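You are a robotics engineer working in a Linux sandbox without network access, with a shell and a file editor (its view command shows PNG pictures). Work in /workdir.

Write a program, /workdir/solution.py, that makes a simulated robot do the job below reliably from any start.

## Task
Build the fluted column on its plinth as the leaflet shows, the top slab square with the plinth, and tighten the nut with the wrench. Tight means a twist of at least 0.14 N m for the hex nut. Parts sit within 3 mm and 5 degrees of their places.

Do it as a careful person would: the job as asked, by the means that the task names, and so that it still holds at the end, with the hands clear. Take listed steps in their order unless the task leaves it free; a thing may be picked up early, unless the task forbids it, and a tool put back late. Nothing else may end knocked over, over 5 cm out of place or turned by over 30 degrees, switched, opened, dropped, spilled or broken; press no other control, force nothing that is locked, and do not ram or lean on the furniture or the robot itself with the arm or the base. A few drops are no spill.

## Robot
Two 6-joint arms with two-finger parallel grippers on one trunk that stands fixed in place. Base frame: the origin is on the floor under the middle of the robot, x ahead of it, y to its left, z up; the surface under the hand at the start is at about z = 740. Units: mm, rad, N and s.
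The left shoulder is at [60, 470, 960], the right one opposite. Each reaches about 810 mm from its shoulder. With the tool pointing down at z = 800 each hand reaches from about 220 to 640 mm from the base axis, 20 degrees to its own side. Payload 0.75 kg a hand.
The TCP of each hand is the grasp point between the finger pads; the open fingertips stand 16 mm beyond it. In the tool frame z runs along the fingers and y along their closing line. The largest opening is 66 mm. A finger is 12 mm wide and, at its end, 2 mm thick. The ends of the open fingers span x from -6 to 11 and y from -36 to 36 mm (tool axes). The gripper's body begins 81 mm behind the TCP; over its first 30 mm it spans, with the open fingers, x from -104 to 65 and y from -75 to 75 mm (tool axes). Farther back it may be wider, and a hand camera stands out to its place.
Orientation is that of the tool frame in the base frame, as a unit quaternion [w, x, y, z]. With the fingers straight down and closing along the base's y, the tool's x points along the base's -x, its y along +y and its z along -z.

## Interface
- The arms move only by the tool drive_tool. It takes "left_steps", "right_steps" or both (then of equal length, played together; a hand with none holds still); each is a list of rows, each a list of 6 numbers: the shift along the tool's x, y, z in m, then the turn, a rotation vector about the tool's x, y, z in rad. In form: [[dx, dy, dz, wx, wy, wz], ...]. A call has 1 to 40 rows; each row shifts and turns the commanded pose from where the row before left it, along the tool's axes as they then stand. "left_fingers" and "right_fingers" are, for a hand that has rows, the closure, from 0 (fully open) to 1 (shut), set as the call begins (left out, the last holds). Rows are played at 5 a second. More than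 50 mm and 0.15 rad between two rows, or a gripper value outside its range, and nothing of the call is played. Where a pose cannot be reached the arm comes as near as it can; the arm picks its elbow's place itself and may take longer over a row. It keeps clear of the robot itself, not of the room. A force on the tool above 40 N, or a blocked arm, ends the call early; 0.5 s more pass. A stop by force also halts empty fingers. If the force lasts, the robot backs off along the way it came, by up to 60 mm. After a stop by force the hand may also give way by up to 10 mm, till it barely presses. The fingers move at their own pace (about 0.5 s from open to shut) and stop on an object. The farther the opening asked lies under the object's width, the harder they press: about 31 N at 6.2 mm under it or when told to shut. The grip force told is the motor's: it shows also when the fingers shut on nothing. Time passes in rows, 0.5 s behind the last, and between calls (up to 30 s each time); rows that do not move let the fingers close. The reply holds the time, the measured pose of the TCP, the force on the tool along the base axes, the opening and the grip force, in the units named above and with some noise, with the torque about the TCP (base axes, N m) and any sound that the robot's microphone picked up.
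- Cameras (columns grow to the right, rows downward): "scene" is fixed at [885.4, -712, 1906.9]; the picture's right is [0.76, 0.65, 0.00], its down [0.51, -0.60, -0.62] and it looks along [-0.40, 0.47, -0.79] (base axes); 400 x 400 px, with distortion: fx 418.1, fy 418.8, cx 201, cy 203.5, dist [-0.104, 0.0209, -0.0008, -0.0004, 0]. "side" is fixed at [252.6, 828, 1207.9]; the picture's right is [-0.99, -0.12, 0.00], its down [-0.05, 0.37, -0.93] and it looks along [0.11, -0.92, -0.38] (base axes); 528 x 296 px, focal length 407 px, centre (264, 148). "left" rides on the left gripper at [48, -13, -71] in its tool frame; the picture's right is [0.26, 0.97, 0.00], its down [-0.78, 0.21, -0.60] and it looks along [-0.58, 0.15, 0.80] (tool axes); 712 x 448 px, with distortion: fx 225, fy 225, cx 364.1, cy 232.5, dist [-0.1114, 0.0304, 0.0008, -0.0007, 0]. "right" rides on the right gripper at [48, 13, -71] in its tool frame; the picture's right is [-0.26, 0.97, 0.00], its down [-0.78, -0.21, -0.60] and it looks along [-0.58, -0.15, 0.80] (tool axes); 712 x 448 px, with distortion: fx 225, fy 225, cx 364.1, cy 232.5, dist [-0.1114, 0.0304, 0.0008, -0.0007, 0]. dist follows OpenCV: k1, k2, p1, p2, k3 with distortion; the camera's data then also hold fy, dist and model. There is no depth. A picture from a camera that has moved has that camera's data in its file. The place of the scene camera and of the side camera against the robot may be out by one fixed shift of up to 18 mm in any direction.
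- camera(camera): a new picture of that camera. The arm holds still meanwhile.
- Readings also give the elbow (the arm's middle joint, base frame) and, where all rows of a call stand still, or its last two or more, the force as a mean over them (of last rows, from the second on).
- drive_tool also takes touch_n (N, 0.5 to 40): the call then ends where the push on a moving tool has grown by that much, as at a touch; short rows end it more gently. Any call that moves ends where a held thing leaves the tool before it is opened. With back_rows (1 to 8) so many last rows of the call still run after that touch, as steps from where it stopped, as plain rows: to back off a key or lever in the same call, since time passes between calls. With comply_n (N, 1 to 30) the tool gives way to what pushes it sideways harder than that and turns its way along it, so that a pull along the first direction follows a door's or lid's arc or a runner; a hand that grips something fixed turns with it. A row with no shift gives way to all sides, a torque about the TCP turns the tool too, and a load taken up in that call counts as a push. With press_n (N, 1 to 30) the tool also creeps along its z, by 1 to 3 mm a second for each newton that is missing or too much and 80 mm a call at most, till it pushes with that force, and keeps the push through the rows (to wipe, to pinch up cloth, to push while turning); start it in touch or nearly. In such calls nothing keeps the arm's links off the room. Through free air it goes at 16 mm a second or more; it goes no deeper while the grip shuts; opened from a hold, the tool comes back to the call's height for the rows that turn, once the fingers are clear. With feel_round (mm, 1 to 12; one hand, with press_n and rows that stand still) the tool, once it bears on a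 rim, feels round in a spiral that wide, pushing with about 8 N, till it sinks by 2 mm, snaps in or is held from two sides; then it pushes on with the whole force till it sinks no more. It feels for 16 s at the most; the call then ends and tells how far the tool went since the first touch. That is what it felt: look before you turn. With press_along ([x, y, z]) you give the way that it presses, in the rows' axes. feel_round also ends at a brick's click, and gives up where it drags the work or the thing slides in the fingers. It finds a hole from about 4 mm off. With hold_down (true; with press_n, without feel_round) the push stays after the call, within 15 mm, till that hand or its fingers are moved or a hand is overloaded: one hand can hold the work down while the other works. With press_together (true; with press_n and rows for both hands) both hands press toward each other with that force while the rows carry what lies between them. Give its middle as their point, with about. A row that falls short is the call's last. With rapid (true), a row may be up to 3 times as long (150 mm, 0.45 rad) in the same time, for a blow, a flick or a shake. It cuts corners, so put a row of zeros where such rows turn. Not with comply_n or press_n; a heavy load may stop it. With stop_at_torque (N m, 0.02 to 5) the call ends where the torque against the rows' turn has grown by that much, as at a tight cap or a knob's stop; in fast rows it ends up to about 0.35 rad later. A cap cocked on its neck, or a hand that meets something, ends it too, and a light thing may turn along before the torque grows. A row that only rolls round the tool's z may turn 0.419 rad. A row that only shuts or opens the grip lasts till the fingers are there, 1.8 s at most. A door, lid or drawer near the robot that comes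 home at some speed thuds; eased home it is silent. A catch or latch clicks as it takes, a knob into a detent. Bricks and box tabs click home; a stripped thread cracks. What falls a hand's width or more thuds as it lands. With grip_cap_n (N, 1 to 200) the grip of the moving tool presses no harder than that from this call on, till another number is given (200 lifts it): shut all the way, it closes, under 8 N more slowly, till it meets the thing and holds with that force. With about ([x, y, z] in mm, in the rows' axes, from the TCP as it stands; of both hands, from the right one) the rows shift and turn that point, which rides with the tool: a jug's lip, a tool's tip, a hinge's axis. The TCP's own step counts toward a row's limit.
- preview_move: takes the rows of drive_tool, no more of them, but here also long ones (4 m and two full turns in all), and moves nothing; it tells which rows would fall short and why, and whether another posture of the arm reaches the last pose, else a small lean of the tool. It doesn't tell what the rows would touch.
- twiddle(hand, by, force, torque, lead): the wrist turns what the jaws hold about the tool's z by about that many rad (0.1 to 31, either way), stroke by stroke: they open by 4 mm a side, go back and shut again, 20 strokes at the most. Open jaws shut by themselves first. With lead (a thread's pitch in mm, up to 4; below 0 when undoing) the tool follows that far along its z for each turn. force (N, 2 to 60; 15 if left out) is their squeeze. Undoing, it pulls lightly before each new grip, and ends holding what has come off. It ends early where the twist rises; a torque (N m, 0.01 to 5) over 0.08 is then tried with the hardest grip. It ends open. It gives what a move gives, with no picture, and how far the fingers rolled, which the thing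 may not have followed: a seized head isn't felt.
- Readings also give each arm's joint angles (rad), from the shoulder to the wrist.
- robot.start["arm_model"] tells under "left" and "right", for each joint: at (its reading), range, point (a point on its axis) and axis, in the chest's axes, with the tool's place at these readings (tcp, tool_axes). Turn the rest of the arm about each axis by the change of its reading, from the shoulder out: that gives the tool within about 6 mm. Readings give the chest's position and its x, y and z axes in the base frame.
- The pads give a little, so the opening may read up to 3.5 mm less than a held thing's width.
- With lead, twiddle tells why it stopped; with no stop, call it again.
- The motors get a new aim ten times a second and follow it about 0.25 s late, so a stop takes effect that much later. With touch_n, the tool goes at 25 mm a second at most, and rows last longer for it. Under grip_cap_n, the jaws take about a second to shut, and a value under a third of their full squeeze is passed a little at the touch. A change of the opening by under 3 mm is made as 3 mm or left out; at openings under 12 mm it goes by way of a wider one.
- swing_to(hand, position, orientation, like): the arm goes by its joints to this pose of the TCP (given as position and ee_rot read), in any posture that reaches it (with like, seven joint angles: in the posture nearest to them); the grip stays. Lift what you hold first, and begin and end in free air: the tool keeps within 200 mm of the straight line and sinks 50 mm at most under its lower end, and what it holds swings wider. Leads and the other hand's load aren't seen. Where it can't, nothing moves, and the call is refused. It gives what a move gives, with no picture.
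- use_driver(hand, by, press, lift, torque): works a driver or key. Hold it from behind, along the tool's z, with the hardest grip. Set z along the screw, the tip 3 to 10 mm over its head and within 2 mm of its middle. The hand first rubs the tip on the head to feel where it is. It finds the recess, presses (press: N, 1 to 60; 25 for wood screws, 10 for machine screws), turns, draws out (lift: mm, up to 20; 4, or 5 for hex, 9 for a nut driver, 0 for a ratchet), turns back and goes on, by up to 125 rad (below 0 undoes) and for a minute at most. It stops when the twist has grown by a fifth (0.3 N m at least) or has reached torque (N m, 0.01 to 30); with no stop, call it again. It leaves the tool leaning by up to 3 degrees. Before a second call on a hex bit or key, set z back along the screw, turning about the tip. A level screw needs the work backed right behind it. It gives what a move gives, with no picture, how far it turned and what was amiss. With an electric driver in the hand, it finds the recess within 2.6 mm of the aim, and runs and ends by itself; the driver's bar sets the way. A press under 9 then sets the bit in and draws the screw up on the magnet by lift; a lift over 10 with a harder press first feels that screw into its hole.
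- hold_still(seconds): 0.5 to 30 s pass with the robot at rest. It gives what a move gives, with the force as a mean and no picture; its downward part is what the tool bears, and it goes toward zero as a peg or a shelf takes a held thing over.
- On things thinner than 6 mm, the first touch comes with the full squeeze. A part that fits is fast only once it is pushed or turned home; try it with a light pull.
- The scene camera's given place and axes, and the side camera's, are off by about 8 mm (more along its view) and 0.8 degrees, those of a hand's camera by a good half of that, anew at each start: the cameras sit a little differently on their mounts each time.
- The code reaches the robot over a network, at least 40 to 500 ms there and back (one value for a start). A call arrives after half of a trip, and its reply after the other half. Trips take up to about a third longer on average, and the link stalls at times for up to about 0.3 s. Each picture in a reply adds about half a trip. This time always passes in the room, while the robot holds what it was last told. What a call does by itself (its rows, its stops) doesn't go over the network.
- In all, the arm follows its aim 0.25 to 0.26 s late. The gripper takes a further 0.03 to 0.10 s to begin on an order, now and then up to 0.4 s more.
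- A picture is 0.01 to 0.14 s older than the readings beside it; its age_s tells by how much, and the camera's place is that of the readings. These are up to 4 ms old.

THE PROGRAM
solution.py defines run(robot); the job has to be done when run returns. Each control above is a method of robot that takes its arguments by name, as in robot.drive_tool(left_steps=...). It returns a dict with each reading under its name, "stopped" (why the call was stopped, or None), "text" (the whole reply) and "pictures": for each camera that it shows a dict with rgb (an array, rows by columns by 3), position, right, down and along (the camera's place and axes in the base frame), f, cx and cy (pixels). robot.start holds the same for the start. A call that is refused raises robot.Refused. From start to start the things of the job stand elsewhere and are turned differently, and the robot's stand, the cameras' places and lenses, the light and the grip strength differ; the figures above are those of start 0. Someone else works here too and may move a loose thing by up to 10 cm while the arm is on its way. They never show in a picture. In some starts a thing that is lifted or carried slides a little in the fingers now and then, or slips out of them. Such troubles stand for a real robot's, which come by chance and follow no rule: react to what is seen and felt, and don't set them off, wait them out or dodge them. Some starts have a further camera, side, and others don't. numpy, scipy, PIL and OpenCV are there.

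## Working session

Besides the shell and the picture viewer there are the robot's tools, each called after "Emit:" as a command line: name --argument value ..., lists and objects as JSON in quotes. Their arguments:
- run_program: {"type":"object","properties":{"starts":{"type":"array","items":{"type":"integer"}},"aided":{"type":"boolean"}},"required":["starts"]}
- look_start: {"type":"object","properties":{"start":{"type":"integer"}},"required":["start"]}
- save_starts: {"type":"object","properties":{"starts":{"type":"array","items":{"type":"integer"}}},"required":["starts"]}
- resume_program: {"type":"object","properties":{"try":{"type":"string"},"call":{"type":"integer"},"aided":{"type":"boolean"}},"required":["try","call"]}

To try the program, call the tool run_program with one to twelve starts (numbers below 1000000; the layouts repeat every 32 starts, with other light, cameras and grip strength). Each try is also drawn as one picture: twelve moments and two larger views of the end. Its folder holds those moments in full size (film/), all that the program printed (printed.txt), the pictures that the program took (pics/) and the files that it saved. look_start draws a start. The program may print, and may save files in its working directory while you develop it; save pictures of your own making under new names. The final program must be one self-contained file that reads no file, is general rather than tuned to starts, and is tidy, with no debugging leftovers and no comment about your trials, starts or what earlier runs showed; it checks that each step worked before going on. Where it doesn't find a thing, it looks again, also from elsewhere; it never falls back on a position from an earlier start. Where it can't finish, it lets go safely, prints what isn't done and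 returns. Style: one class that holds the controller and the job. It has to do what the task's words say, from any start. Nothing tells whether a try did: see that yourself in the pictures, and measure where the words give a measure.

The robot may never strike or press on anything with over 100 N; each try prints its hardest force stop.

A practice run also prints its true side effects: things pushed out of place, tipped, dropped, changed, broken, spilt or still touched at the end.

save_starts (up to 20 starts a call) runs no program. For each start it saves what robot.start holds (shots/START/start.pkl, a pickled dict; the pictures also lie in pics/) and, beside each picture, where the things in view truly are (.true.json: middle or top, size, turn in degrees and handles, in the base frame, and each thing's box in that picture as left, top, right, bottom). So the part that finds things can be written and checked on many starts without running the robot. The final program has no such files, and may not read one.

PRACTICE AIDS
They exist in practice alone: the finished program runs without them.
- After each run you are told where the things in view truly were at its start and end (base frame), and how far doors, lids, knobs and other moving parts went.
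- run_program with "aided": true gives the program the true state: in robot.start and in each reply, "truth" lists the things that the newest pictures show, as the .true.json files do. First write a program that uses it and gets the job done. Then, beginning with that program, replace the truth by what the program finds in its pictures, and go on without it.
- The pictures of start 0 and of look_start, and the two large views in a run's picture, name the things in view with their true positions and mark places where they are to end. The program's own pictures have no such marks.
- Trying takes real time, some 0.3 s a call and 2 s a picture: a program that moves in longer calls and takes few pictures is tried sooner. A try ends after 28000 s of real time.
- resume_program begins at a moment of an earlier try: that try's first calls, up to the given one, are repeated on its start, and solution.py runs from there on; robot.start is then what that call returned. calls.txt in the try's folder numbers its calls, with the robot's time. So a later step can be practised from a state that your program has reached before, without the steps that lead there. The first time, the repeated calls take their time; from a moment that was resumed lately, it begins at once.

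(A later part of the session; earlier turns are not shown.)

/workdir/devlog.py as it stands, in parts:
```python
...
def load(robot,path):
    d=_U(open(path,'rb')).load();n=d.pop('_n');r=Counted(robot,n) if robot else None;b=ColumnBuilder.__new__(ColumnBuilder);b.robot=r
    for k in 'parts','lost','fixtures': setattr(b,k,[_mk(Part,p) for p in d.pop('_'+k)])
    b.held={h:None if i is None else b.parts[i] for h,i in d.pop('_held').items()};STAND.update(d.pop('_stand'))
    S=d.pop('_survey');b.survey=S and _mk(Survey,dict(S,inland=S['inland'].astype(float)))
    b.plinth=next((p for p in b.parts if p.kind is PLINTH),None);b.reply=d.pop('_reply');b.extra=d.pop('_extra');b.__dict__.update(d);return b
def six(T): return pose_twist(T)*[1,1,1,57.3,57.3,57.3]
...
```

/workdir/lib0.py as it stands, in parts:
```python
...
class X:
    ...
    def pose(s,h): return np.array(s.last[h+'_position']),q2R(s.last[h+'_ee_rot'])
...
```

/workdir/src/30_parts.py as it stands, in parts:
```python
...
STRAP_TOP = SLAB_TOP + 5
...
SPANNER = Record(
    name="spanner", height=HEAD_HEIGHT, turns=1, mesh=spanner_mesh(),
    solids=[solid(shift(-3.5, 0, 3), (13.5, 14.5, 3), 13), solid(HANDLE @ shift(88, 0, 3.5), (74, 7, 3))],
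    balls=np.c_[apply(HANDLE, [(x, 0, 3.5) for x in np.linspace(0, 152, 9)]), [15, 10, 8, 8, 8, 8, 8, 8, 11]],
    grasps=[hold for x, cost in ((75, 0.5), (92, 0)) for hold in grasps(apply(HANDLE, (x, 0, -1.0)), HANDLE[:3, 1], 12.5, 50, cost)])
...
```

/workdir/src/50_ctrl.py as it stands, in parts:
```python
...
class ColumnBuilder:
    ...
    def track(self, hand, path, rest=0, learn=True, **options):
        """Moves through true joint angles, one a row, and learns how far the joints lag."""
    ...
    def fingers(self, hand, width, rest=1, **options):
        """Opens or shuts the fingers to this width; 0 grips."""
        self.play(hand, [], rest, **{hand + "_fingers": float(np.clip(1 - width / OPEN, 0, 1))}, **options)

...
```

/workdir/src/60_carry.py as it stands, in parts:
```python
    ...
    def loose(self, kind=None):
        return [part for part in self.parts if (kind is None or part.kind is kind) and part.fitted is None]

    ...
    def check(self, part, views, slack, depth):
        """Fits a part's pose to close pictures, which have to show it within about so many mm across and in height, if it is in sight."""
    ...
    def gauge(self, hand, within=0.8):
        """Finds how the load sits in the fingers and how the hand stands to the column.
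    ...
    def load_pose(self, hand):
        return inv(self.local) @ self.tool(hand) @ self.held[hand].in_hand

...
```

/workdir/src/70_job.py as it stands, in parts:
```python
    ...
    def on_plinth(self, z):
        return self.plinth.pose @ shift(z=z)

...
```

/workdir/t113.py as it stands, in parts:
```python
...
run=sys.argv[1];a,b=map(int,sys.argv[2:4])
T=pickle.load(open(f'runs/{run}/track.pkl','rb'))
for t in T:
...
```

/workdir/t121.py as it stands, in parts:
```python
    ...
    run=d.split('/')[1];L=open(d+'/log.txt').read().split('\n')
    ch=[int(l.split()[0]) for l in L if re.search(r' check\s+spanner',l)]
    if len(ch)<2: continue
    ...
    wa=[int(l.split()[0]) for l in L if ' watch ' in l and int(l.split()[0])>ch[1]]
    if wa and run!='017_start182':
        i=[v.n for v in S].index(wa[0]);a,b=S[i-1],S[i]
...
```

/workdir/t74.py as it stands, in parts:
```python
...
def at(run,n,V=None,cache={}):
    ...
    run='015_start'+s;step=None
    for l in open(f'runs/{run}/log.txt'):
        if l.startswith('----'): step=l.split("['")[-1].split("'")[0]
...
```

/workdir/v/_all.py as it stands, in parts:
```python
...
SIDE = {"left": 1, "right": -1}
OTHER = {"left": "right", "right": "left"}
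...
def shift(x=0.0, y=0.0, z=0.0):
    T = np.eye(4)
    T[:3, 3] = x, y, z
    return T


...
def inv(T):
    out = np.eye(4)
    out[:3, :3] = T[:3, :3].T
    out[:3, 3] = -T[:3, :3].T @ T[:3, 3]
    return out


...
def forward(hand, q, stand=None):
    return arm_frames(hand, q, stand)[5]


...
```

```bash
cd /workdir; cat > t122.py <<'EOF'
from t74 import *
for s in sys.argv[1:]:
    run='017_start'+s;L=open(f'runs/{run}/log.txt').read().splitlines()
    i0=next(i for i,l in enumerate(L) if re.search(r'check\s+spanner',l));ch=[int(L[i0].split()[0]),int(L[i0+1].split()[0])]
    b,v0=at(run,ch[0]);_,v1=at(run,ch[1]);sp=b.loose(SPANNER)[0];old=at(run,ch[1]+0)[0].loose(SPANNER)[0].pose
    P0=sp.pose;sp.pose=sp.pose@shift(z=1.8);b.check(sp,[v0],2,.7);f=b.check(sp,[v0,v1],1.2,1.5);print(s,'check %.2f'%f.score,six(inv(P0)@sp.pose).round(1))
    ih=None;watch=False;rest=sp.pose
    for l in L[i0+2:]:
        if 'Looking' in l or 'let_go' in l: break
        if ' gauge ' not in l: continue
        n=int(l.split()[0]);S=[v.n for v in at.__defaults__[1][run][0]]
        b,v=at(run,n);h=next(h for h in SIDE if b.held[h]);p=b.held[h]
        V=[v] if v.hand==h else [at(run,S[S.index(n)-1])[1],v]
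        if ih is None:
            Sx=at.__defaults__[1][run][0];prev=[x for x in Sx if x.n==ch[1]][0]
            oldpose=float(0);T=pickle.load(open(f'runs/{run}/track.pkl','rb'));t=[t for t in T if t['n']>ch[1] and t['opt'].get(h+'_fingers')==1][0]
            ih=inv(forward(h,t['q']))@rest;ih[1,3]=p.in_hand[1,3]
        p.in_hand=ih;it=iter(V);b.picture=lambda hand:next(it);b.watcher=OTHER[h] if len(V)>1 else None;b.face=lambda *a,**k:False;b.tool=lambda hand:V[0].tools[hand]
        f=b.gauge(h);J=inv(b.on_plinth(STRAP_TOP))@b.load_pose(h);t=[t for t in V[-1].truth if 'spanner' in t['name']]
        print('  ',n,'%.2f'%f.score,six(inv(ih)@p.in_hand).round(1),'z %.1f tilt %.1f'%(J[2,3],np.degrees(np.arccos(J[2,2]))),'| old',re.search(r'score (\S+).*moved (\[.*?\])',l).groups(),t and (t[0]['tilt']));ih=p.in_hand
EOF
python3 t122.py 171 182 169 2>&1 | sed -E 's/ +/ /g' | cut -c1-150
```

```text
171 check 0.68 [-0.3 0. 0.4 -0.1 -0. -0.1]
 1152 0.52 [ 2.3 0.6 7.5 -1.3 -4.3 1.5] z 8.0 tilt 3.1 | old ('0.61', '[-0.3 0.7 -2.4 3.4 1.8 0.2]') 2
 1156 0.67 [ 0.1 0.1 -4.4 1.3 5.3 1. ] z 1.6 tilt 2.8 | old ('0.66', '[ 0.1 0.3 -0.4 -0.6 0.2 0.2]') 2
 1160 0.61 [-0. -0.3 3.5 -0.9 -2.2 0. ] z 4.5 tilt 3.4 | old ('0.55', '[ 0.2 0.2 4. -0.8 -1.8 0.3]') 4
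 1171 0.59 [-0.2 -1.2 2.5 -0.3 -1.2 -0.7] z 3.5 tilt 2.3 | old ('0.56', '[-0.5 -1.5 3. -1.6 -1.2 -0.9]') 2
 1174 0.66 [-0.1 0.2 -0.1 -0.1 -0.3 0. ] z 2.9 tilt 0.7 | old ('0.57', '[-0.1 0.6 -0.6 2.2 -0.3 0.2]') 1
 1177 0.66 [ 0.2 1. 0.4 0.2 -0.4 0.5] z 2.0 tilt 2.9 | old ('0.58', '[ 0.1 -0.3 1.1 0. -0.6 0. ]') 2
 1181 0.63 [ 0.1 0.4 2.3 -0.3 -1.1 0.4] z 12.8 tilt 2.7 | old ('0.58', '[ 0.3 0.8 1.9 0.2 -1.6 0.5]') 3
 1185 0.67 [-0. -0.8 0.6 1. -0.8 -0.4] z 1.3 tilt 2.3 | old ('0.60', '[ 0.1 0.5 -0. -0.4 -0. 0.2]') 2
 1191 0.69 [ 0. 0.1 -0.6 0.1 0.2 0. ] z 1.0 tilt 2.0 | old ('0.62', '[ 0.6 0.2 -0.2 1.2 -0.8 -0. ]') 1
 1194 0.63 [ 0.4 2.4 -1.1 0.5 0.4 1.2] z 1.3 tilt 3.0 | old ('0.58', '[-0.1 0.9 -1.5 1.6 0.4 0.5]') 1
 1197 0.61 [-0.3 -0.6 -1.2 0.4 1.1 -0. ] z 1.4 tilt 4.3 | old ('0.55', '[-0.5 0.4 -1.1 -0.2 1.8 0.3]') 1
 1200 0.59 [ 0. 0.3 -0.2 1.5 -0.2 0.2] z 0.2 tilt 2.4 | old ('0.51', '[-0.7 -1.8 -0. -3.9 0.9 -0.5]') 1
 1203 0.59 [-0.1 -0.9 2.2 -1.3 -1.1 -0.2] z 1.1 tilt 1.3 | old ('0.55', '[ 0.5 0.7 2.8 1.6 -1.9 0.4]') 2
 1207 0.64 [ 0. -0.2 1. 1.1 -0.8 -0.7] z 11.1 tilt 0.9 | old ('0.60', '[-0.1 -1. 1.2 -0.4 -0.5 -0.9]') 2
182 check 0.59 [ 0.9 0.6 -1.5 -1.5 0.6 0.7]
 1207 0.66 [ 1.5 -0.4 0.5 0.8 -0.1 -1. ] z 9.7 tilt 2.0 | old ('0.45', '[ 0. -3. 2. -14.6 1.8 -1.5]') 2
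 1211 0.63 [ 0. -0.1 -0. 0.1 -0.1 -0.1] z 7.8 tilt 1.7 | old ('0.50', '[-0.5 0.5 -1.1 -5.9 3.1 1.1]') 2
 1218 0.58 [-0.1 -0.2 2.2 -0.3 -1.2 -0.1] z 2.8 tilt 19.1 | old ('0.42', '[-0.1 -0.3 2.9 -2.2 -0.8 -0.2]') 19
 1224 0.56 [ 0. -0.4 4.5 -1.5 -2.6 -0.3] z 5.0 tilt 20.4 | old ('0.45', '[-0.5 -2.2 3.7 -0.6 -2.4 -1.4]') 22
 1228 0.56 [-0.1 -0.4 4.2 0.7 -3. -0.2] z 5.5 tilt 21.9 | old ('0.53', '[-0.4 0.7 4.6 22.1 -7.2 0.3]') 22
 1233 0.54 [ 0.3 1.7 5. -0.7 -2.6 0.8] z 4.1 tilt 3.4 | old ('0.52', '[-0.1 0.9 5.2 0.3 -3.6 0.3]') 4
 1237 0.54 [ 0.1 -0.5 4.9 -1.5 -2.7 -0.2] z 11.4 tilt 4.0 | old ('0.48', '[ 0.5 -0.4 4.4 -0. -2.8 -0.1]') 4
 1241 0.55 [ 0. 0.1 -0.8 1.5 -0.3 -0.1] z 0.4 tilt 2.6 | old ('0.50', '[ 0.2 0.2 -0.6 0.1 0.1 0.1]') 1
 1246 0.49 [-0.3 -0.9 5.4 -0.5 -2.7 -0.5] z 5.1 tilt 3.8 | old ('0.44', '[-0.3 -1. 5. 2.4 -3.3 -0.6]') 4
 1250 0.51 [ 0.1 0.8 4.3 -0.2 -2.2 0.6] z 7.2 tilt 5.5 | old ('0.53', '[ 0.5 1.5 1.2 -0.7 -1.1 0.9]') 4
 1255 0.49 [-0.5 -2.5 3.4 -1.6 -2.8 -1.1] z 4.8 tilt 6.9 | old ('0.48', '[ 0.2 0.1 5.1 -1.1 -2.8 0.1]') 5
 1258 0.51 [-0. 0.8 1.2 1.6 -1.4 0. ] z 4.1 tilt 3.9 | old ('0.52', '[-0.7 -2.7 2.3 -0.7 -1. -1.2]') 3
169 check 0.67 [ 0.2 -1.7 0.9 -1.4 0.7 -0.3]
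 691 0.47 [ 1.9 -0.2 12.5 -1.9 -7.2 0.5] z 13.2 tilt 6.4 | old ('0.55', '[-0.2 0.1 0.1 -5.8 0.8 0. ]') 2
 695 0.50 [-1. 2.4 -9.8 1.8 8.3 1.6] z 1.5 tilt 3.7 | old ('0.63', '[ 0.3 1.1 -1.4 6.4 0.2 0.7]') 2
 700 0.53 [ 2.5 -2.9 4.8 0. -3.3 -0.7] z 2.8 tilt 2.8 | old ('0.55', '[ 0.1 -0.3 2.5 0.2 -1.6 -0.2]') 3
 705 0.60 [ 0.3 1.2 2.9 1. -2.1 0.5] z 2.9 tilt 2.2 | old ('0.56', '[ 0.3 0.2 1.6 -5.6 0.5 0.3]') 2
 708 0.55 [-0.2 -0.6 -1.6 0.3 0.4 -0.4] z 5.1 tilt 4.2 | old ('0.53', '[-0.8 -1.8 0.5 -4.1 -0.3 -1.3]') 4
 712 0.54 [-0.4 -1.3 5.9 -1.7 -2.4 -0.3] z 13.9 tilt 7.5 | old ('0.55', '[-0. -1.8 7.5 5.6 -7.1 -0.6]') 8
 717 0.56 [-0.2 -1.4 7.6 -0.7 -3.9 -0.7] z 4.8 tilt 1.0 | old ('0.53', '[ 0.6 1.6 -0.4 -2.3 2.6 0.8]') 0
 727 0.57 [ 0.1 -0. 0.5 -0.1 -0.6 0. ] z 7.6 tilt 4.1 | old ('0.58', '[-0.1 0.5 0.5 5.6 -2.4 0.1]') 4
 730 0.56 [ 0.4 1.4 -1.1 0.5 1.2 0.7] z 5.8 tilt 2.4 | old ('0.55', '[-0.1 -0.4 -1.6 -2.5 2.2 -0. ]') 0
 733 0.61 [-0.1 0.8 -5.2 0.5 1.5 0.4] z 0.9 tilt 0.7 | old ('0.60', '[ 0.2 0.8 0.6 2.3 -0.7 0.5]') 2
 736 0.60 [-0.1 0.2 -0.1 1.3 -0.5 -0.1] z 0.8 tilt 1.2 | old ('0.59', '[ 0.1 0.3 -0.7 0.8 0.3 0.1]') 1
 739 0.63 [ 0.2 0.7 -1.3 0.6 0.8 0.4] z 0.6 tilt 1.2 | old ('0.60', '[-0. 0.2 -1. 0.8 0.5 0.2]') 1
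 743 0.61 [-0.3 -1. 1.1 0.1 -0.7 -0.6] z 7.6 tilt 2.3 | old ('0.58', '[-0.7 -0.8 1.3 -4.7 -0.8 -0.9]') 2
 747 0.58 [ 0. -0.2 0.8 -1. 0. 0. ] z 1.5 tilt 2.0 | old ('0.57', '[ 0.9 0.5 -0.7 4.7 -1.4 0.3]') 4
 753 0.61 [ 0.4 1.6 2.9 0.7 -2.9 0.6] z 6.5 tilt 2.6 | old ('0.57', '[ 0.1 0.8 3.7 1.6 -3.3 0.3]') 3
 757 0.55 [ 1.2 1.4 4.2 -0.7 -2. 1. ] z 5.6 tilt 4.6 | old ('0.55', '[ 1.6 0.5 5.9 -6.1 -3. 0.5]') 8
 761 0.57 [-1.1 -2.4 6.5 -2.2 -3.7 -1.4] z 6.7 tilt 1.7 | old ('0.56', '[-2. -1.2 4.9 -1.7 -1.4 -0.7]') 3
 765 0.62 [-0.5 -0.7 3.5 -1.7 -2.4 -0.4] z 15.2 tilt 2.9 | old ('0.59', '[-0.2 0.1 4.4 1.5 -3.2 -0.2]') 3
 772 0.59 [ 0.5 0.2 0.5 0.2 -0.1 0.2] z 0.4 tilt 1.6 | old ('0.57', '[ 1. -0.1 -1. -1.8 1.2 0.4]') 1
 780 0.61 [-0.2 0.1 0.4 -0.2 -0.6 0. ] z 2.9 tilt 1.1 | old ('0.60', '[-0.2 0.1 1.7 2.3 -1.5 0.1]') 2
 783 0.56 [ 0.6 2.6 0.6 1.2 -0.3 1.7] z 3.2 tilt 1.2 | old ('0.52', '[ 0.4 1.7 -0.7 -3.2 0.7 1.3]') 1
 786 0.58 [ 0.4 2.3 -0.8 -0.1 0. 1.3] z 2.7 tilt 2.0 | old ('0.58', '[ 0.1 1.5 0.9 -3.5 0.3 1. ]') 1
 794 0.62 [-0.6 -3.4 0.4 -0.3 0. -1.9] z -156.0 tilt 5.2 | old ('0.57', '[-0.7 -2.4 0.4 0.4 -0.1 -1.5]') 2
```

```bash
cd /workdir && wc -l src/*.py && cat src/60_carry.py
```

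```text
   304 src/10_geom.py
    39 src/15_hand.py
   208 src/20_plan.py
   211 src/25_mesh.py
   170 src/30_parts.py
   143 src/40_find.py
   416 src/50_ctrl.py
   154 src/55_stock.py
   383 src/60_carry.py
   329 src/70_job.py
    85 src/80_run.py
  2442 total

    # ------------------------------------------------------------ planning a carry

    def loose(self, kind=None):
        return [part for part in self.parts if (kind is None or part.kind is kind) and part.fitted is None]

    def column(self):
        return [part for part in self.parts if part.fitted is not None]

    def whim(self, kind, attempt=0):
        """Random extra costs for a kind's grasps, so that what went wrong is tried in another way."""
        most = min(self.setbacks + attempt, 3)
        return self.rng.uniform(0, most, len(kind.grasps)) + self.rng.uniform(0, most)

    def round_about(self, part, ignoring=()):
        """The solids that fingers at a part have to miss.  They may brush what it lies on, but not a ledge beside it."""
        floor, body = apply(part.pose, part.kind.mesh.points)[:, 2].min(), apply(part.pose, part.kind.balls[:, :3])
        ledges = [s for s in self.standing(self.parts) if 2.5 < top_of(s) - floor < 8 and is_level(part.pose) and distance_to(s, body).min() > 0]
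        return self.standing([part, *ignoring], sunk=4) + ledges

    def takes(self, part, ignoring=(), besides=()):
        """Stations for taking a part from where it lies; a ring that hangs on the tenons has to rise farther."""
        lift, lowest = LIFT, apply(part.pose, part.kind.mesh.points)[:, 2].min()
        if part.kind in TOP_RINGS and self.off_axis(part.pose) < HANGING and lowest > self.on_plinth(COLLAR_TOP / 2)[2, 3]:
            lift = self.on_plinth(ROD_TOP + 6)[2, 3] - lowest
        solids = self.round_about(part, ignoring) + moved(part.kind.solids, part.pose) + list(besides)
        return [Station(hand, part.kind, [shift(z=lift) @ pose, pose], solids, TAKE_PLAY, self.whim(part.kind))
                for hand in SIDE for pose in alike(part.kind, part.pose)]

    def column_to_come(self, kind):
        """The solids of the column as it may stand by the time that a part of this kind is due."""
        return moved([SHAFT] + [CAPITAL] * (kind is not STAVE), self.plinth.pose)

    def hemmed_in_later(self, part):
        """Whether a part will be much harder to reach once the column stands."""
        own = np.array([hold.cost for hold in part.kind.grasps])
        now, later = (min(*[(costs + own).min() for costs in cheapest(self.takes(part, self.loose(), besides), len(own)).values()], 20)
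                      for besides in ([], self.column_to_come(part.kind)))
        return later > max(now + 3.5, 8) and self.off_axis(part.pose) > 65

    def puts(self, part, ways, ignoring=()):
        """Stations for bringing a part along one of these ways, each a list of its poses, an extra cost, and perhaps a hand."""
        solids, balls = self.standing([part, *ignoring], sunk=4), part.kind.balls
        loose = [s for other in self.loose() if other not in (part, *ignoring) for s in moved(other.kind.solids, other.pose)]
        return [Station(hand, part.kind, way, solids, PUT_PLAY, extra) for way, extra, *only in ways for hand in only or SIDE
                if clearances(apply(way[1], balls[:, :3]), balls[:, 3], loose, 9).min() > 4]

    def free_spots(self, part, stance, away):
        """Poses of a part in this stance on bare places, at least that far from the plinth, each with a cost for being cramped or near the edge."""
        mesh, spots, solids = part.kind.mesh, at_height(SPOTS, self.table), self.standing([part])[1:]
        stance = shift(*-apply(stance, mesh.middle)[:2]) @ stance
        radius = np.linalg.norm(apply(stance, mesh.points)[:, :2], axis=1).max()
        room = np.minimum(clearances(spots + 6 * UP, radius, solids, 90), 0.6 * clearances(spots + 120 * UP, radius, solids, 150))
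        margin, height = self.survey.margin(spots), apply(stance, mesh.points)[:, 2].max()
        keep = (room > 22) & (np.linalg.norm(spots - self.plinth.pose[:3, 3], axis=1) > away) & (margin > radius + 20)
        return [(shift(*spot) @ rot_z(yaw) @ stance, cost) for spot, cost in zip(spots[keep], 60 / room[keep] + height / margin[keep])
                for yaw in deg(np.arange(0, 360 / part.kind.turns, 30))]

    def stops(self, part, stance, away, ignoring):
        """For each free spot its cost, and the stations for setting a part down there and for taking it up again."""
        kind = part.kind
        solids = self.standing([part, *ignoring], sunk=4) + self.column_to_come(kind)
        return [(cramped, [Station(hand, kind, [shift(z=LIFT) @ pose] * 2 + [pose], solids + moved(kind.solids, rest), TAKE_PLAY)
                           for hand in SIDE for pose in alike(kind, rest)])
                for rest, cramped in self.free_spots(part, stance, away)]

    def staged(self, part, takes, puts=None, away=140, ignoring=(), stance=np.eye(4)):
        """The cheapest carry to a bare place, from which another grasp leads on to one of the puts."""
        own = np.array([hold.cost for hold in part.kind.grasps])
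        ends = [cheapest(stations, len(own)) for stations in (takes, puts) if stations is not None]
        if not all(np.isfinite(list(end.values())).any() for end in ends):
            return None
        options = [(sum(min((stop.bound + end[stop.hand] + own).min() for stop in stops) for end in ends) + cramped, cramped, stops)
                   for cramped, stops in self.stops(part, stance, away, ignoring)]
        best = None
        for bound, cramped, stops in sorted(options, key=lambda option: option[0])[:60]:
            if bound + 0.7 >= (best.cost if best else np.inf):
                break
            legs = [best_carry(takes, stops, 60)] + ([best_carry(stops, puts, 60)] if puts else [])
            if all(legs) and sum(leg.cost for leg in legs) + cramped < (best.cost if best else np.inf):
                best = legs[0]
                best.cost, best.staged = sum(leg.cost for leg in legs) + cramped, True
        return best

    def relaid(self, part, takes, ignoring):
        """The carry that lays a lying stave down again in such a way that it can be stood up from there."""
        upright = [stop for cramped, stops in self.stops(part, np.eye(4), 140, ignoring)[::7] for stop in stops]
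        return self.staged(part, takes, upright, 140, ignoring, levelled(STAVE.mesh, part.pose, 0))

    def route(self, part, ways, ignoring=(), regrip=1.5):
        """The next carry that gets a part onto one of these ways, or nearer to that; None if there is none.

        Without ways, the part is to go to a bare place."""
        takes = self.takes(part, ignoring)
        puts = self.puts(part, ways, ignoring) if ways else None
        direct = best_carry(takes, puts or [])
        if puts == [] or (direct and direct.cost < AWKWARD + regrip):
            return direct
        staged = self.staged(part, takes, puts, 140 if ways else 240, ignoring)
        if not direct and part.kind is STAVE and part.pose[2, 2] < 0.7 and (not staged or staged.cost > 3 * AWKWARD + regrip):
            return self.relaid(part, takes, ignoring) or staged
        return staged if staged and (not direct or staged.cost + regrip < direct.cost) else direct

    def burdens(self, part):
        """The loose parts that lie on this one."""
        raised = [s for z in range(6, 25, 4) for s in moved(part.kind.solids, shift(z=z) @ part.pose)]
        return [other for other in self.loose()
                if other is not part and clearances(apply(other.pose, other.kind.balls[:, :3]), 0.0, raised, 3).min() < 2.5
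                and apply(other.pose, other.kind.mesh.middle)[2] > apply(part.pose, part.kind.mesh.middle)[2] - 3]

    def in_the_way(self, part, ways):
        """The loose parts that have to go before this one can be carried; none if that would not help."""
        ends = np.array([part.pose[:3, 3]] + [way[-1][:3, 3] for way, *_ in ways[:1]])
        near = sorted((other for other in self.loose() if other is not part),
                      key=lambda other: np.linalg.norm(ends - other.pose[:3, 3] - other.kind.height / 2 * UP, axis=1).min() - other.kind.height)[:5]
        groups = itertools.chain(*(itertools.combinations(near, count) for count in (1, 2)), [near])
        if self.route(part, ways, near, regrip=np.inf):
            return next((group for group in groups if self.route(part, ways, group, regrip=np.inf)), near)
        return []

    # ------------------------------------------------------------ carrying

    def sight(self, view):
        """How far the column so far seems moved in this picture, by what is left of the arm's errors.

        Once the slab is on, the rod's tip has the last word, since the slab has play round the tenons."""
        column = [(part.kind.mesh, part.pose) for part in self.column()]
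        others = [(part.kind.mesh, view.tools[hand] @ part.in_hand) for hand, part in self.held.items() if part]
        others += [(part.kind.mesh, part.pose) for part in self.loose() if part.in_hand is None]
        pivot = self.on_plinth(np.clip(view.eye[2] - TABLE - 100, 0, ROD_TOP))
        fit = fit_pose(joined(column, pivot), pivot, [view], [1.5, 1.5, 1.0, 0.002, 0.002, 0.003], (7, 4, 2.5), others)
        if fit.score < 0.3 or fit.count < 40:
            return np.eye(4)
        change = fit.pose @ inv(pivot)
        if any(part.kind is SLAB for part in self.column()):
            others += [(part.kind.mesh, change @ part.pose) for part in self.column() if part.kind in (SLAB, STRAP, NUT)]
            tip = fit_pose(ROD_TIP, change @ self.plinth.pose, [view], [0.8, 0.8, 0.1, 0, 0, 0], (4, 2.5), others, spacing=1.2)
            if tip.score > 0.45 and tip.count > 15:
                return tip.pose @ inv(self.plinth.pose)
        return change

    def aligned(self, view, seeming=np.eye(4)):
        """The view, moved so that the column appears in its place, or displaced by so much."""
        view.move(seeming @ inv(self.sight(view)))
        return view

    def check(self, part, views, slack, depth):
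        """Fits a part's pose to close pictures, which have to show it within about so many mm across and in height, if it is in sight."""
        mesh = part.kind.mesh
        across = np.linalg.norm(((mesh.points - mesh.middle) @ part.pose[:2, :3].T), axis=1).max()
        tilt = 0.001 if is_level(part.pose) and part.kind is not SPANNER else 1.5 / mesh.radius
        fit, whole = (fit_on_level(mesh, part.pose, views, slack, depth, tilt, 0.02 + 0.6 * slack / across, reaches, blockers)
                      for reaches, blockers in (((10, 5, 3), self.blockers([part])), ((3,), [])))
        if fit.score > SEEN:
            part.pose = fit.pose @ (rot_z(heading(inv(fit.pose) @ part.pose)) if part.kind.turns == ROUND else np.eye(4))
        elif fit.count > 0.4 * whole.count:
            raise Trouble(f"the {part.kind.name} is not where it was expected")
        return fit

    def take(self, part, carry):
        """Picks the part up after two close looks at it; with a lift below zero, the fingers only press on it."""
        hand, hold = carry.hand, carry.grasp
        self.park(OTHER[hand])
        self.fingers(hand, hold.width + 2 * carry.play)
        part.pose = carry.start
        self.travel(hand, inverse(hand, part.pose @ hold.tool @ shift(z=-BACK_OFF)))
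        views = [self.picture(hand)]
        self.check(part, views, 2.0, 0.7)
        self.slide(hand, part.pose @ hold.tool @ shift(z=-18), rest=2)
        views.append(self.picture(hand))
        self.check(part, views, 1.2, 1.5)
        T = part.pose @ hold.tool
        self.slide(hand, T, speed=4, rest=1)
        self.settle(hand, T, shift(*TIP), [1.2, 0.9, 0.9, 1.5, 2, 1.5], tries=4, learn=False)
        if carry.lift > 0:
            self.fingers(hand, 0, rest=2)
            if not (hold.width - 4.5 if carry.lift > 10 else 4) < self.width(hand) < hold.width + 4:
                raise Trouble(f"the {part.kind.name} is not between the fingers")
        part.in_hand = inv(self.tool(hand)) @ part.pose
        part.in_hand[1, 3] -= apply(part.in_hand @ hold.tool, TIP)[1]
        part.fitted, self.held[hand] = None, part
        if part.kind is SPANNER and self.spanner_home is None:
            self.spanner_home = part.pose
        self.withdraw(hand, shift(z=carry.lift) @ self.tool(hand))

    def gauge(self, hand, within=0.8):
        """Finds how the load sits in the fingers and how the hand stands to the column.

        The other hand looks too if it is watching, or if the load has slid and the own camera leaves doubt."""
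        part, views = self.held[hand], [self.picture(hand)]
        mesh, expected, others = part.kind.mesh, part.in_hand, self.blockers()
        pivot = inv(expected) @ shift(*TIP)
        give = np.array([1, 1, 1, 0.12, 1, 0.4]) if part.kind is SPANNER else np.ones(6)
        loosely, firmly = (spread_about(pivot, give * spread) for spread in ([1.5, 0.7, 2.0, 0.06, 0.06, 0.06], [0.6, 0.5, 0.6, 0.025, 0.004, 0.025]))
        firm = fit_pose(mesh, expected, views, firmly, (8, 4, 3), others, carrier=hand)
        slips = [twist_pose(step * sign) for step in np.diag(give * [0, 0, 5, 0.15, 0.15, 0.15])[2:] for sign in (-1, 1)]
        slips += [rot_y(angle * sign) for angle in np.arange(0.3, 1.0, 0.15) for sign in (-1, 1) if firm.score < SEEN]
        slid = [expected @ pivot @ slip @ inv(pivot) for slip in slips]
        fit = best_fit(mesh, [expected] + slid, views, loosely, others, hand)
        fit = firm if firm.score > 0.45 and firm.support > 0.93 * fit.support else fit
        part.in_hand = fit.pose
        self.local = self.sight(views[0])
        for attempt in range(1 if self.watcher else 2):
            if not self.watcher and (fit is firm or (fit.score > 0.45 and fit.doubt[:2].max() < within)):
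                break
            if self.watcher or self.face(OTHER[hand], apply(self.tool(hand) @ fit.pose, mesh.middle * 0.5), 130 + mesh.radius / 2,
                                         unlike=[view.eye for view in views]):
                views.append(self.aligned(self.picture(OTHER[hand]), self.local))
                fit = best_fit(mesh, [fit.pose, expected] + slid, views, loosely, others, hand)
                part.in_hand = fit.pose
        if fit.score < 0.3:
            part.in_hand = expected
            raise Trouble(f"the {part.kind.name} is not to be seen in the hand")
        if part.kind.turns == ROUND:
            part.in_hand = part.in_hand @ rot_z(heading(inv(part.in_hand) @ expected))
        if self.watcher:
            pose = views[0].tools[hand] @ part.in_hand
            seen = fit_pose(mesh, pose, views[1:], [0.7, 0.7, 0.7, 0.003, 0.003, 0.003], (4, 2.5), others)
            if seen.score > 0.45 and seen.count > 20:
                self.local = pose @ inv(seen.pose) @ self.local
        return fit

    def watch(self, hand, poses, elevation):
        """Posts the other hand where it sees the load from another side, clear of it at these poses, and gauges the load."""
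        part = self.held[hand]
        tools = [pose @ inv(part.in_hand) for pose in poses]
        Q = inverse(hand, np.array(tools + [tools[-1] @ shift(z=-BACK_OFF)]))
        keep_off = [s for q in Q[~np.isnan(Q).any(1)] for s in arm_solids(hand, q, self.width(hand) + 8)]
        keep_off += [s for pose in poses for s in moved(part.kind.solids, pose)]
        point = poses[-1][:3, 3] + (part.kind.height + 6 if part.kind in TOP_RINGS else 4) * UP
        if self.face(OTHER[hand], point, 105 + part.kind.mesh.radius / 3, elevation=elevation, keep_off=keep_off,
                     unlike=[(tools[-1] @ MOUNT[hand])[:3, 3]]):
            self.watcher = OTHER[hand]
        self.gauge(hand)

    def guide(self, hand, poses, allowed, speed=5.0, tries=10, touching=False):
        """Brings the load straight through these poses; returns what is still amiss at the last, in its own axes."""
        part = self.held[hand]
        way = [self.local @ pose @ inv(part.in_hand) for pose in poses]
        self.slide(hand, *way, speed=speed, rest=1, learn=not touching)
        return self.settle(hand, way[-1], part.in_hand, allowed, tries, learn=not touching)

    def load_pose(self, hand):
        return inv(self.local) @ self.tool(hand) @ self.held[hand].in_hand

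    def convey(self, hand, way):
        """Takes the load to the second pose of its way and finds how it sits in the hand."""
        tool = inv(self.held[hand].in_hand)
        self.travel(hand, inverse(hand, way[0] @ tool))
        if gap(*way[:2])[0] > 1:
            self.slide(hand, way[1] @ tool, speed=14, rest=2)
        self.gauge(hand)

    def let_go(self, hand, resting, mishaps=()):
        """Opens the fingers a little, backs them off the load, and finds where it has come to rest: as meant, or near a mishap."""
        part, released = self.held[hand], self.load_pose(hand)
        part.pose, part.in_hand, self.held[hand] = resting, None, None
        self.trail[hand] = [self.tool(hand) @ shift(z=-BACK_OFF)]
        self.fingers(hand, self.width(hand) + 2 * PUT_PLAY + 2, rest=3)
        self.withdraw(hand, rest=2)
        views = [self.aligned(self.picture(eye)) for eye in (hand, self.watcher) if eye]
        starts = [between(resting, released, share) for share in np.linspace(0, 1, int(gap(resting, released)[0] / 6) + 2)]
        fit = best_fit(part.kind.mesh, starts + list(mishaps), views, AT_REST, self.blockers([part]))
        if fit.score < SEEN:
            raise Trouble(f"the {part.kind.name} did not stay where it was put")
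        part.pose = fit.pose

    def lower(self, hand, resting):
        self.local = np.eye(4)
        self.guide(hand, [shift(z=6) @ resting], [3, 3, 1.5, 0.5, 0.5, 3], tries=5)
        self.guide(hand, [resting], [3, 3, 1.2, 0.8, 0.8, 3], speed=2, tries=0, touching=True)
        self.let_go(hand, resting)

    def set_down(self, hand, way):
        self.convey(hand, way)
        self.lower(hand, way[-1])

    def unload(self, hand):
        """Sets the load down in the grasp that it has: the spanner where it was first found, else on a bare place if there is one."""
        part = self.held[hand]
        as_held = Record(grasps=[Record(tool=inv(part.in_hand), width=self.width(hand))])
        places = self.free_spots(part, np.eye(4), 140) + self.free_spots(part, levelled(part.kind.mesh, part.pose, 0), 140)
        solids = self.standing(sunk=4)
        stations = [Station(hand, as_held, [shift(z=LIFT) @ pose] * 2 + [pose], solids, PUT_PLAY, extra)
                    for pose, extra in places + [(self.spanner_home, -20) if part.kind is SPANNER else (part.pose, 20)]]
        for station in sorted(stations, key=lambda station: station.bound[0])[:80]:
            if np.isfinite(station.bound[0]) and np.isfinite(station.cost(0)):
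                self.travel(hand, inverse(hand, station.way[0] @ inv(part.in_hand)))
                with suppress(Trouble):
                    self.gauge(hand)
                return self.lower(hand, station.way[-1])
        raise Trouble(f"there is no place to set the {part.kind.name} down")

    def set_aside(self, group):
        """Carries one of these parts to a bare place; False if none of them can be carried."""
        for part in group:
            carry = None if self.burdens(part) else self.route(part, [])
            if carry:
                self.take(part, carry)
                self.set_down(carry.hand, carry.way)
                return True
        return False

    def drags(self, part, pose):
        """Straight ways, as shifts, that take a part from this pose to where there is more room, each with a cost."""
        balls, mesh, drags = part.kind.balls, part.kind.mesh, []
        lowest = apply(pose, mesh.points)[:, 2].min()
        around = [s for s in self.standing([part]) if top_of(s) > lowest + 3.5]
        for step, length in itertools.product(circle(1, 16), (25, 50, 90)):
            way = [shift(*step * length * share) for share in np.linspace(0, 1, 6)]
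            room = np.array([clearances(apply(T @ pose, balls[:, :3]), balls[:, 3], around, 60).min() for T in way])
            middle = apply(way[-1] @ pose, mesh.middle)
            if room.min() > min(room[0], 5) - 0.5 and room[-1] > 12 and self.survey.margin(middle) > mesh.radius:
                far = min(np.linalg.norm((middle - shoulder)[:2]) for shoulder in SHOULDER.values())
                drags.append((way, 60 / room[-1] + 300 / max(clearances(middle + 120 * UP, 0.0, around, 110), 1) + length / 50
                              + max(far - 550, 0) / 15 + max(-room[0] - 2, 0)))
        return drags

    def tug_clear(self, part, attempt):
        """Drags a part that is hemmed in, by whatever of it the fingers can reach, to where there is more room."""
        solids, options = self.round_about(part), []
        for pose, holds, hand in itertools.product(alike(part.kind, part.pose), getattr(part.kind, "tugs", []), SIDE):
            takes = [Station(hand, holds, [shift(z=holds.lift) @ pose, pose], solids, 3.0, self.whim(holds, attempt))]
            if np.isfinite(cheapest(takes, len(holds.grasps))[hand]).any():
                puts = [Station(hand, holds, [T @ pose for T in way], solids, 3.0, cost) for way, cost in self.drags(part, pose @ holds.swing)]
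                options += [(carry, holds.swing) for carry in [best_carry(takes, puts)] if carry]
        if not options:
            raise Trouble(f"there is no way to carry the {part.kind.name}")
        carry, swing = min(options, key=lambda option: option[0].cost)
        self.take(part, carry)
        hand, start = carry.hand, part.pose
        holding = shift(z=carry.lift) @ start @ inv(part.in_hand)
        self.slide(hand, holding, shift(*(carry.way[-1] - carry.start)[:3, 3]) @ holding, speed=5, rest=2, learn=False)
        self.local = np.eye(4)
        gone, tip = (self.load_pose(hand) - start)[:2, 3], shift(*apply(self.tool(hand), TIP))
        resting = shift(*gone) @ start @ swing
        self.let_go(hand, resting, [tip @ rot_z(turn) @ inv(tip) @ resting for turn in deg([-50, -37, -25, -12, 12, 25, 37, 50])]
                    + [shift(*-gone * share) @ resting for share in np.linspace(0, 1, 12)])

    def lay_flat(self, nut):
        """Pinches a nut that leans or stands on edge across its tilt, and lets it down level on a bare place; False if no hand can."""
        points, axis = apply(nut.pose, NUT.mesh.points), nut.pose[:3, 2]
        foot = inv(nut.pose) @ shift(*points.mean(0)[:2], points[:, 2].min()) @ rot_z(np.arctan2(axis[1], axis[0]))
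        holds = Record(grasps=[hold for x in (0, -2.5, 2.5) for hold in grasps((x, 0, 2.5), (0, 1, 0), 14.0, 50, abs(x), lowest=1.5, on=foot)])
        takes = [Station(hand, holds, [shift(z=LIFT) @ nut.pose, nut.pose], self.round_about(nut), 5.0, self.whim(holds)) for hand in SIDE]
        solids = self.standing([nut])
        puts = [Station(hand, holds, [shift(z=LIFT) @ pose, pose], solids, TAKE_PLAY, cramped + np.linalg.norm(spot[:2, 3] - nut.pose[:2, 3]) / 100)
                for spot, cramped in self.free_spots(nut, np.eye(4), 170)[::2] for pose in alike(NUT, shift(z=8) @ spot) for hand in SIDE]
        carry = best_carry(takes, puts)
        if not carry:
            return False
        self.take(nut, carry)
        hand, (above, release) = carry.hand, carry.way
        self.travel(hand, inverse(hand, above @ inv(nut.in_hand)))
        self.slide(hand, release @ inv(nut.in_hand), speed=4, rest=2)
        self.local = np.eye(4)
        with suppress(Trouble):
            self.let_go(hand, shift(z=-8) @ release)
        return True

    def bring(self, part, ways):
        """Fetches a part onto one of these ways, or else to a bare place; clears the way or changes the grasp where need be."""
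        regrip = 1.5
        for attempt in range(7):
            if part.kind is NUT:
                self.inspect_nut(part)
                if part.pose[2, 2] < 0.94 and self.off_axis(part.pose) > 65 and self.lay_flat(part):
                    continue
            burdens = self.burdens(part)
            carry = None if burdens else self.route(part, ways, regrip=regrip)
            if not carry:
                if not self.set_aside(burdens or self.in_the_way(part, ways)):
                    self.tug_clear(burdens[0] if burdens else part, attempt)
                continue
            self.take(part, carry)
            if not carry.staged:
                self.convey(carry.hand, carry.way)
                return carry
            self.set_down(carry.hand, carry.way)
            if not ways:
                return carry
            regrip += 5
        raise Trouble(f"the {part.kind.name} could not be fetched")
```

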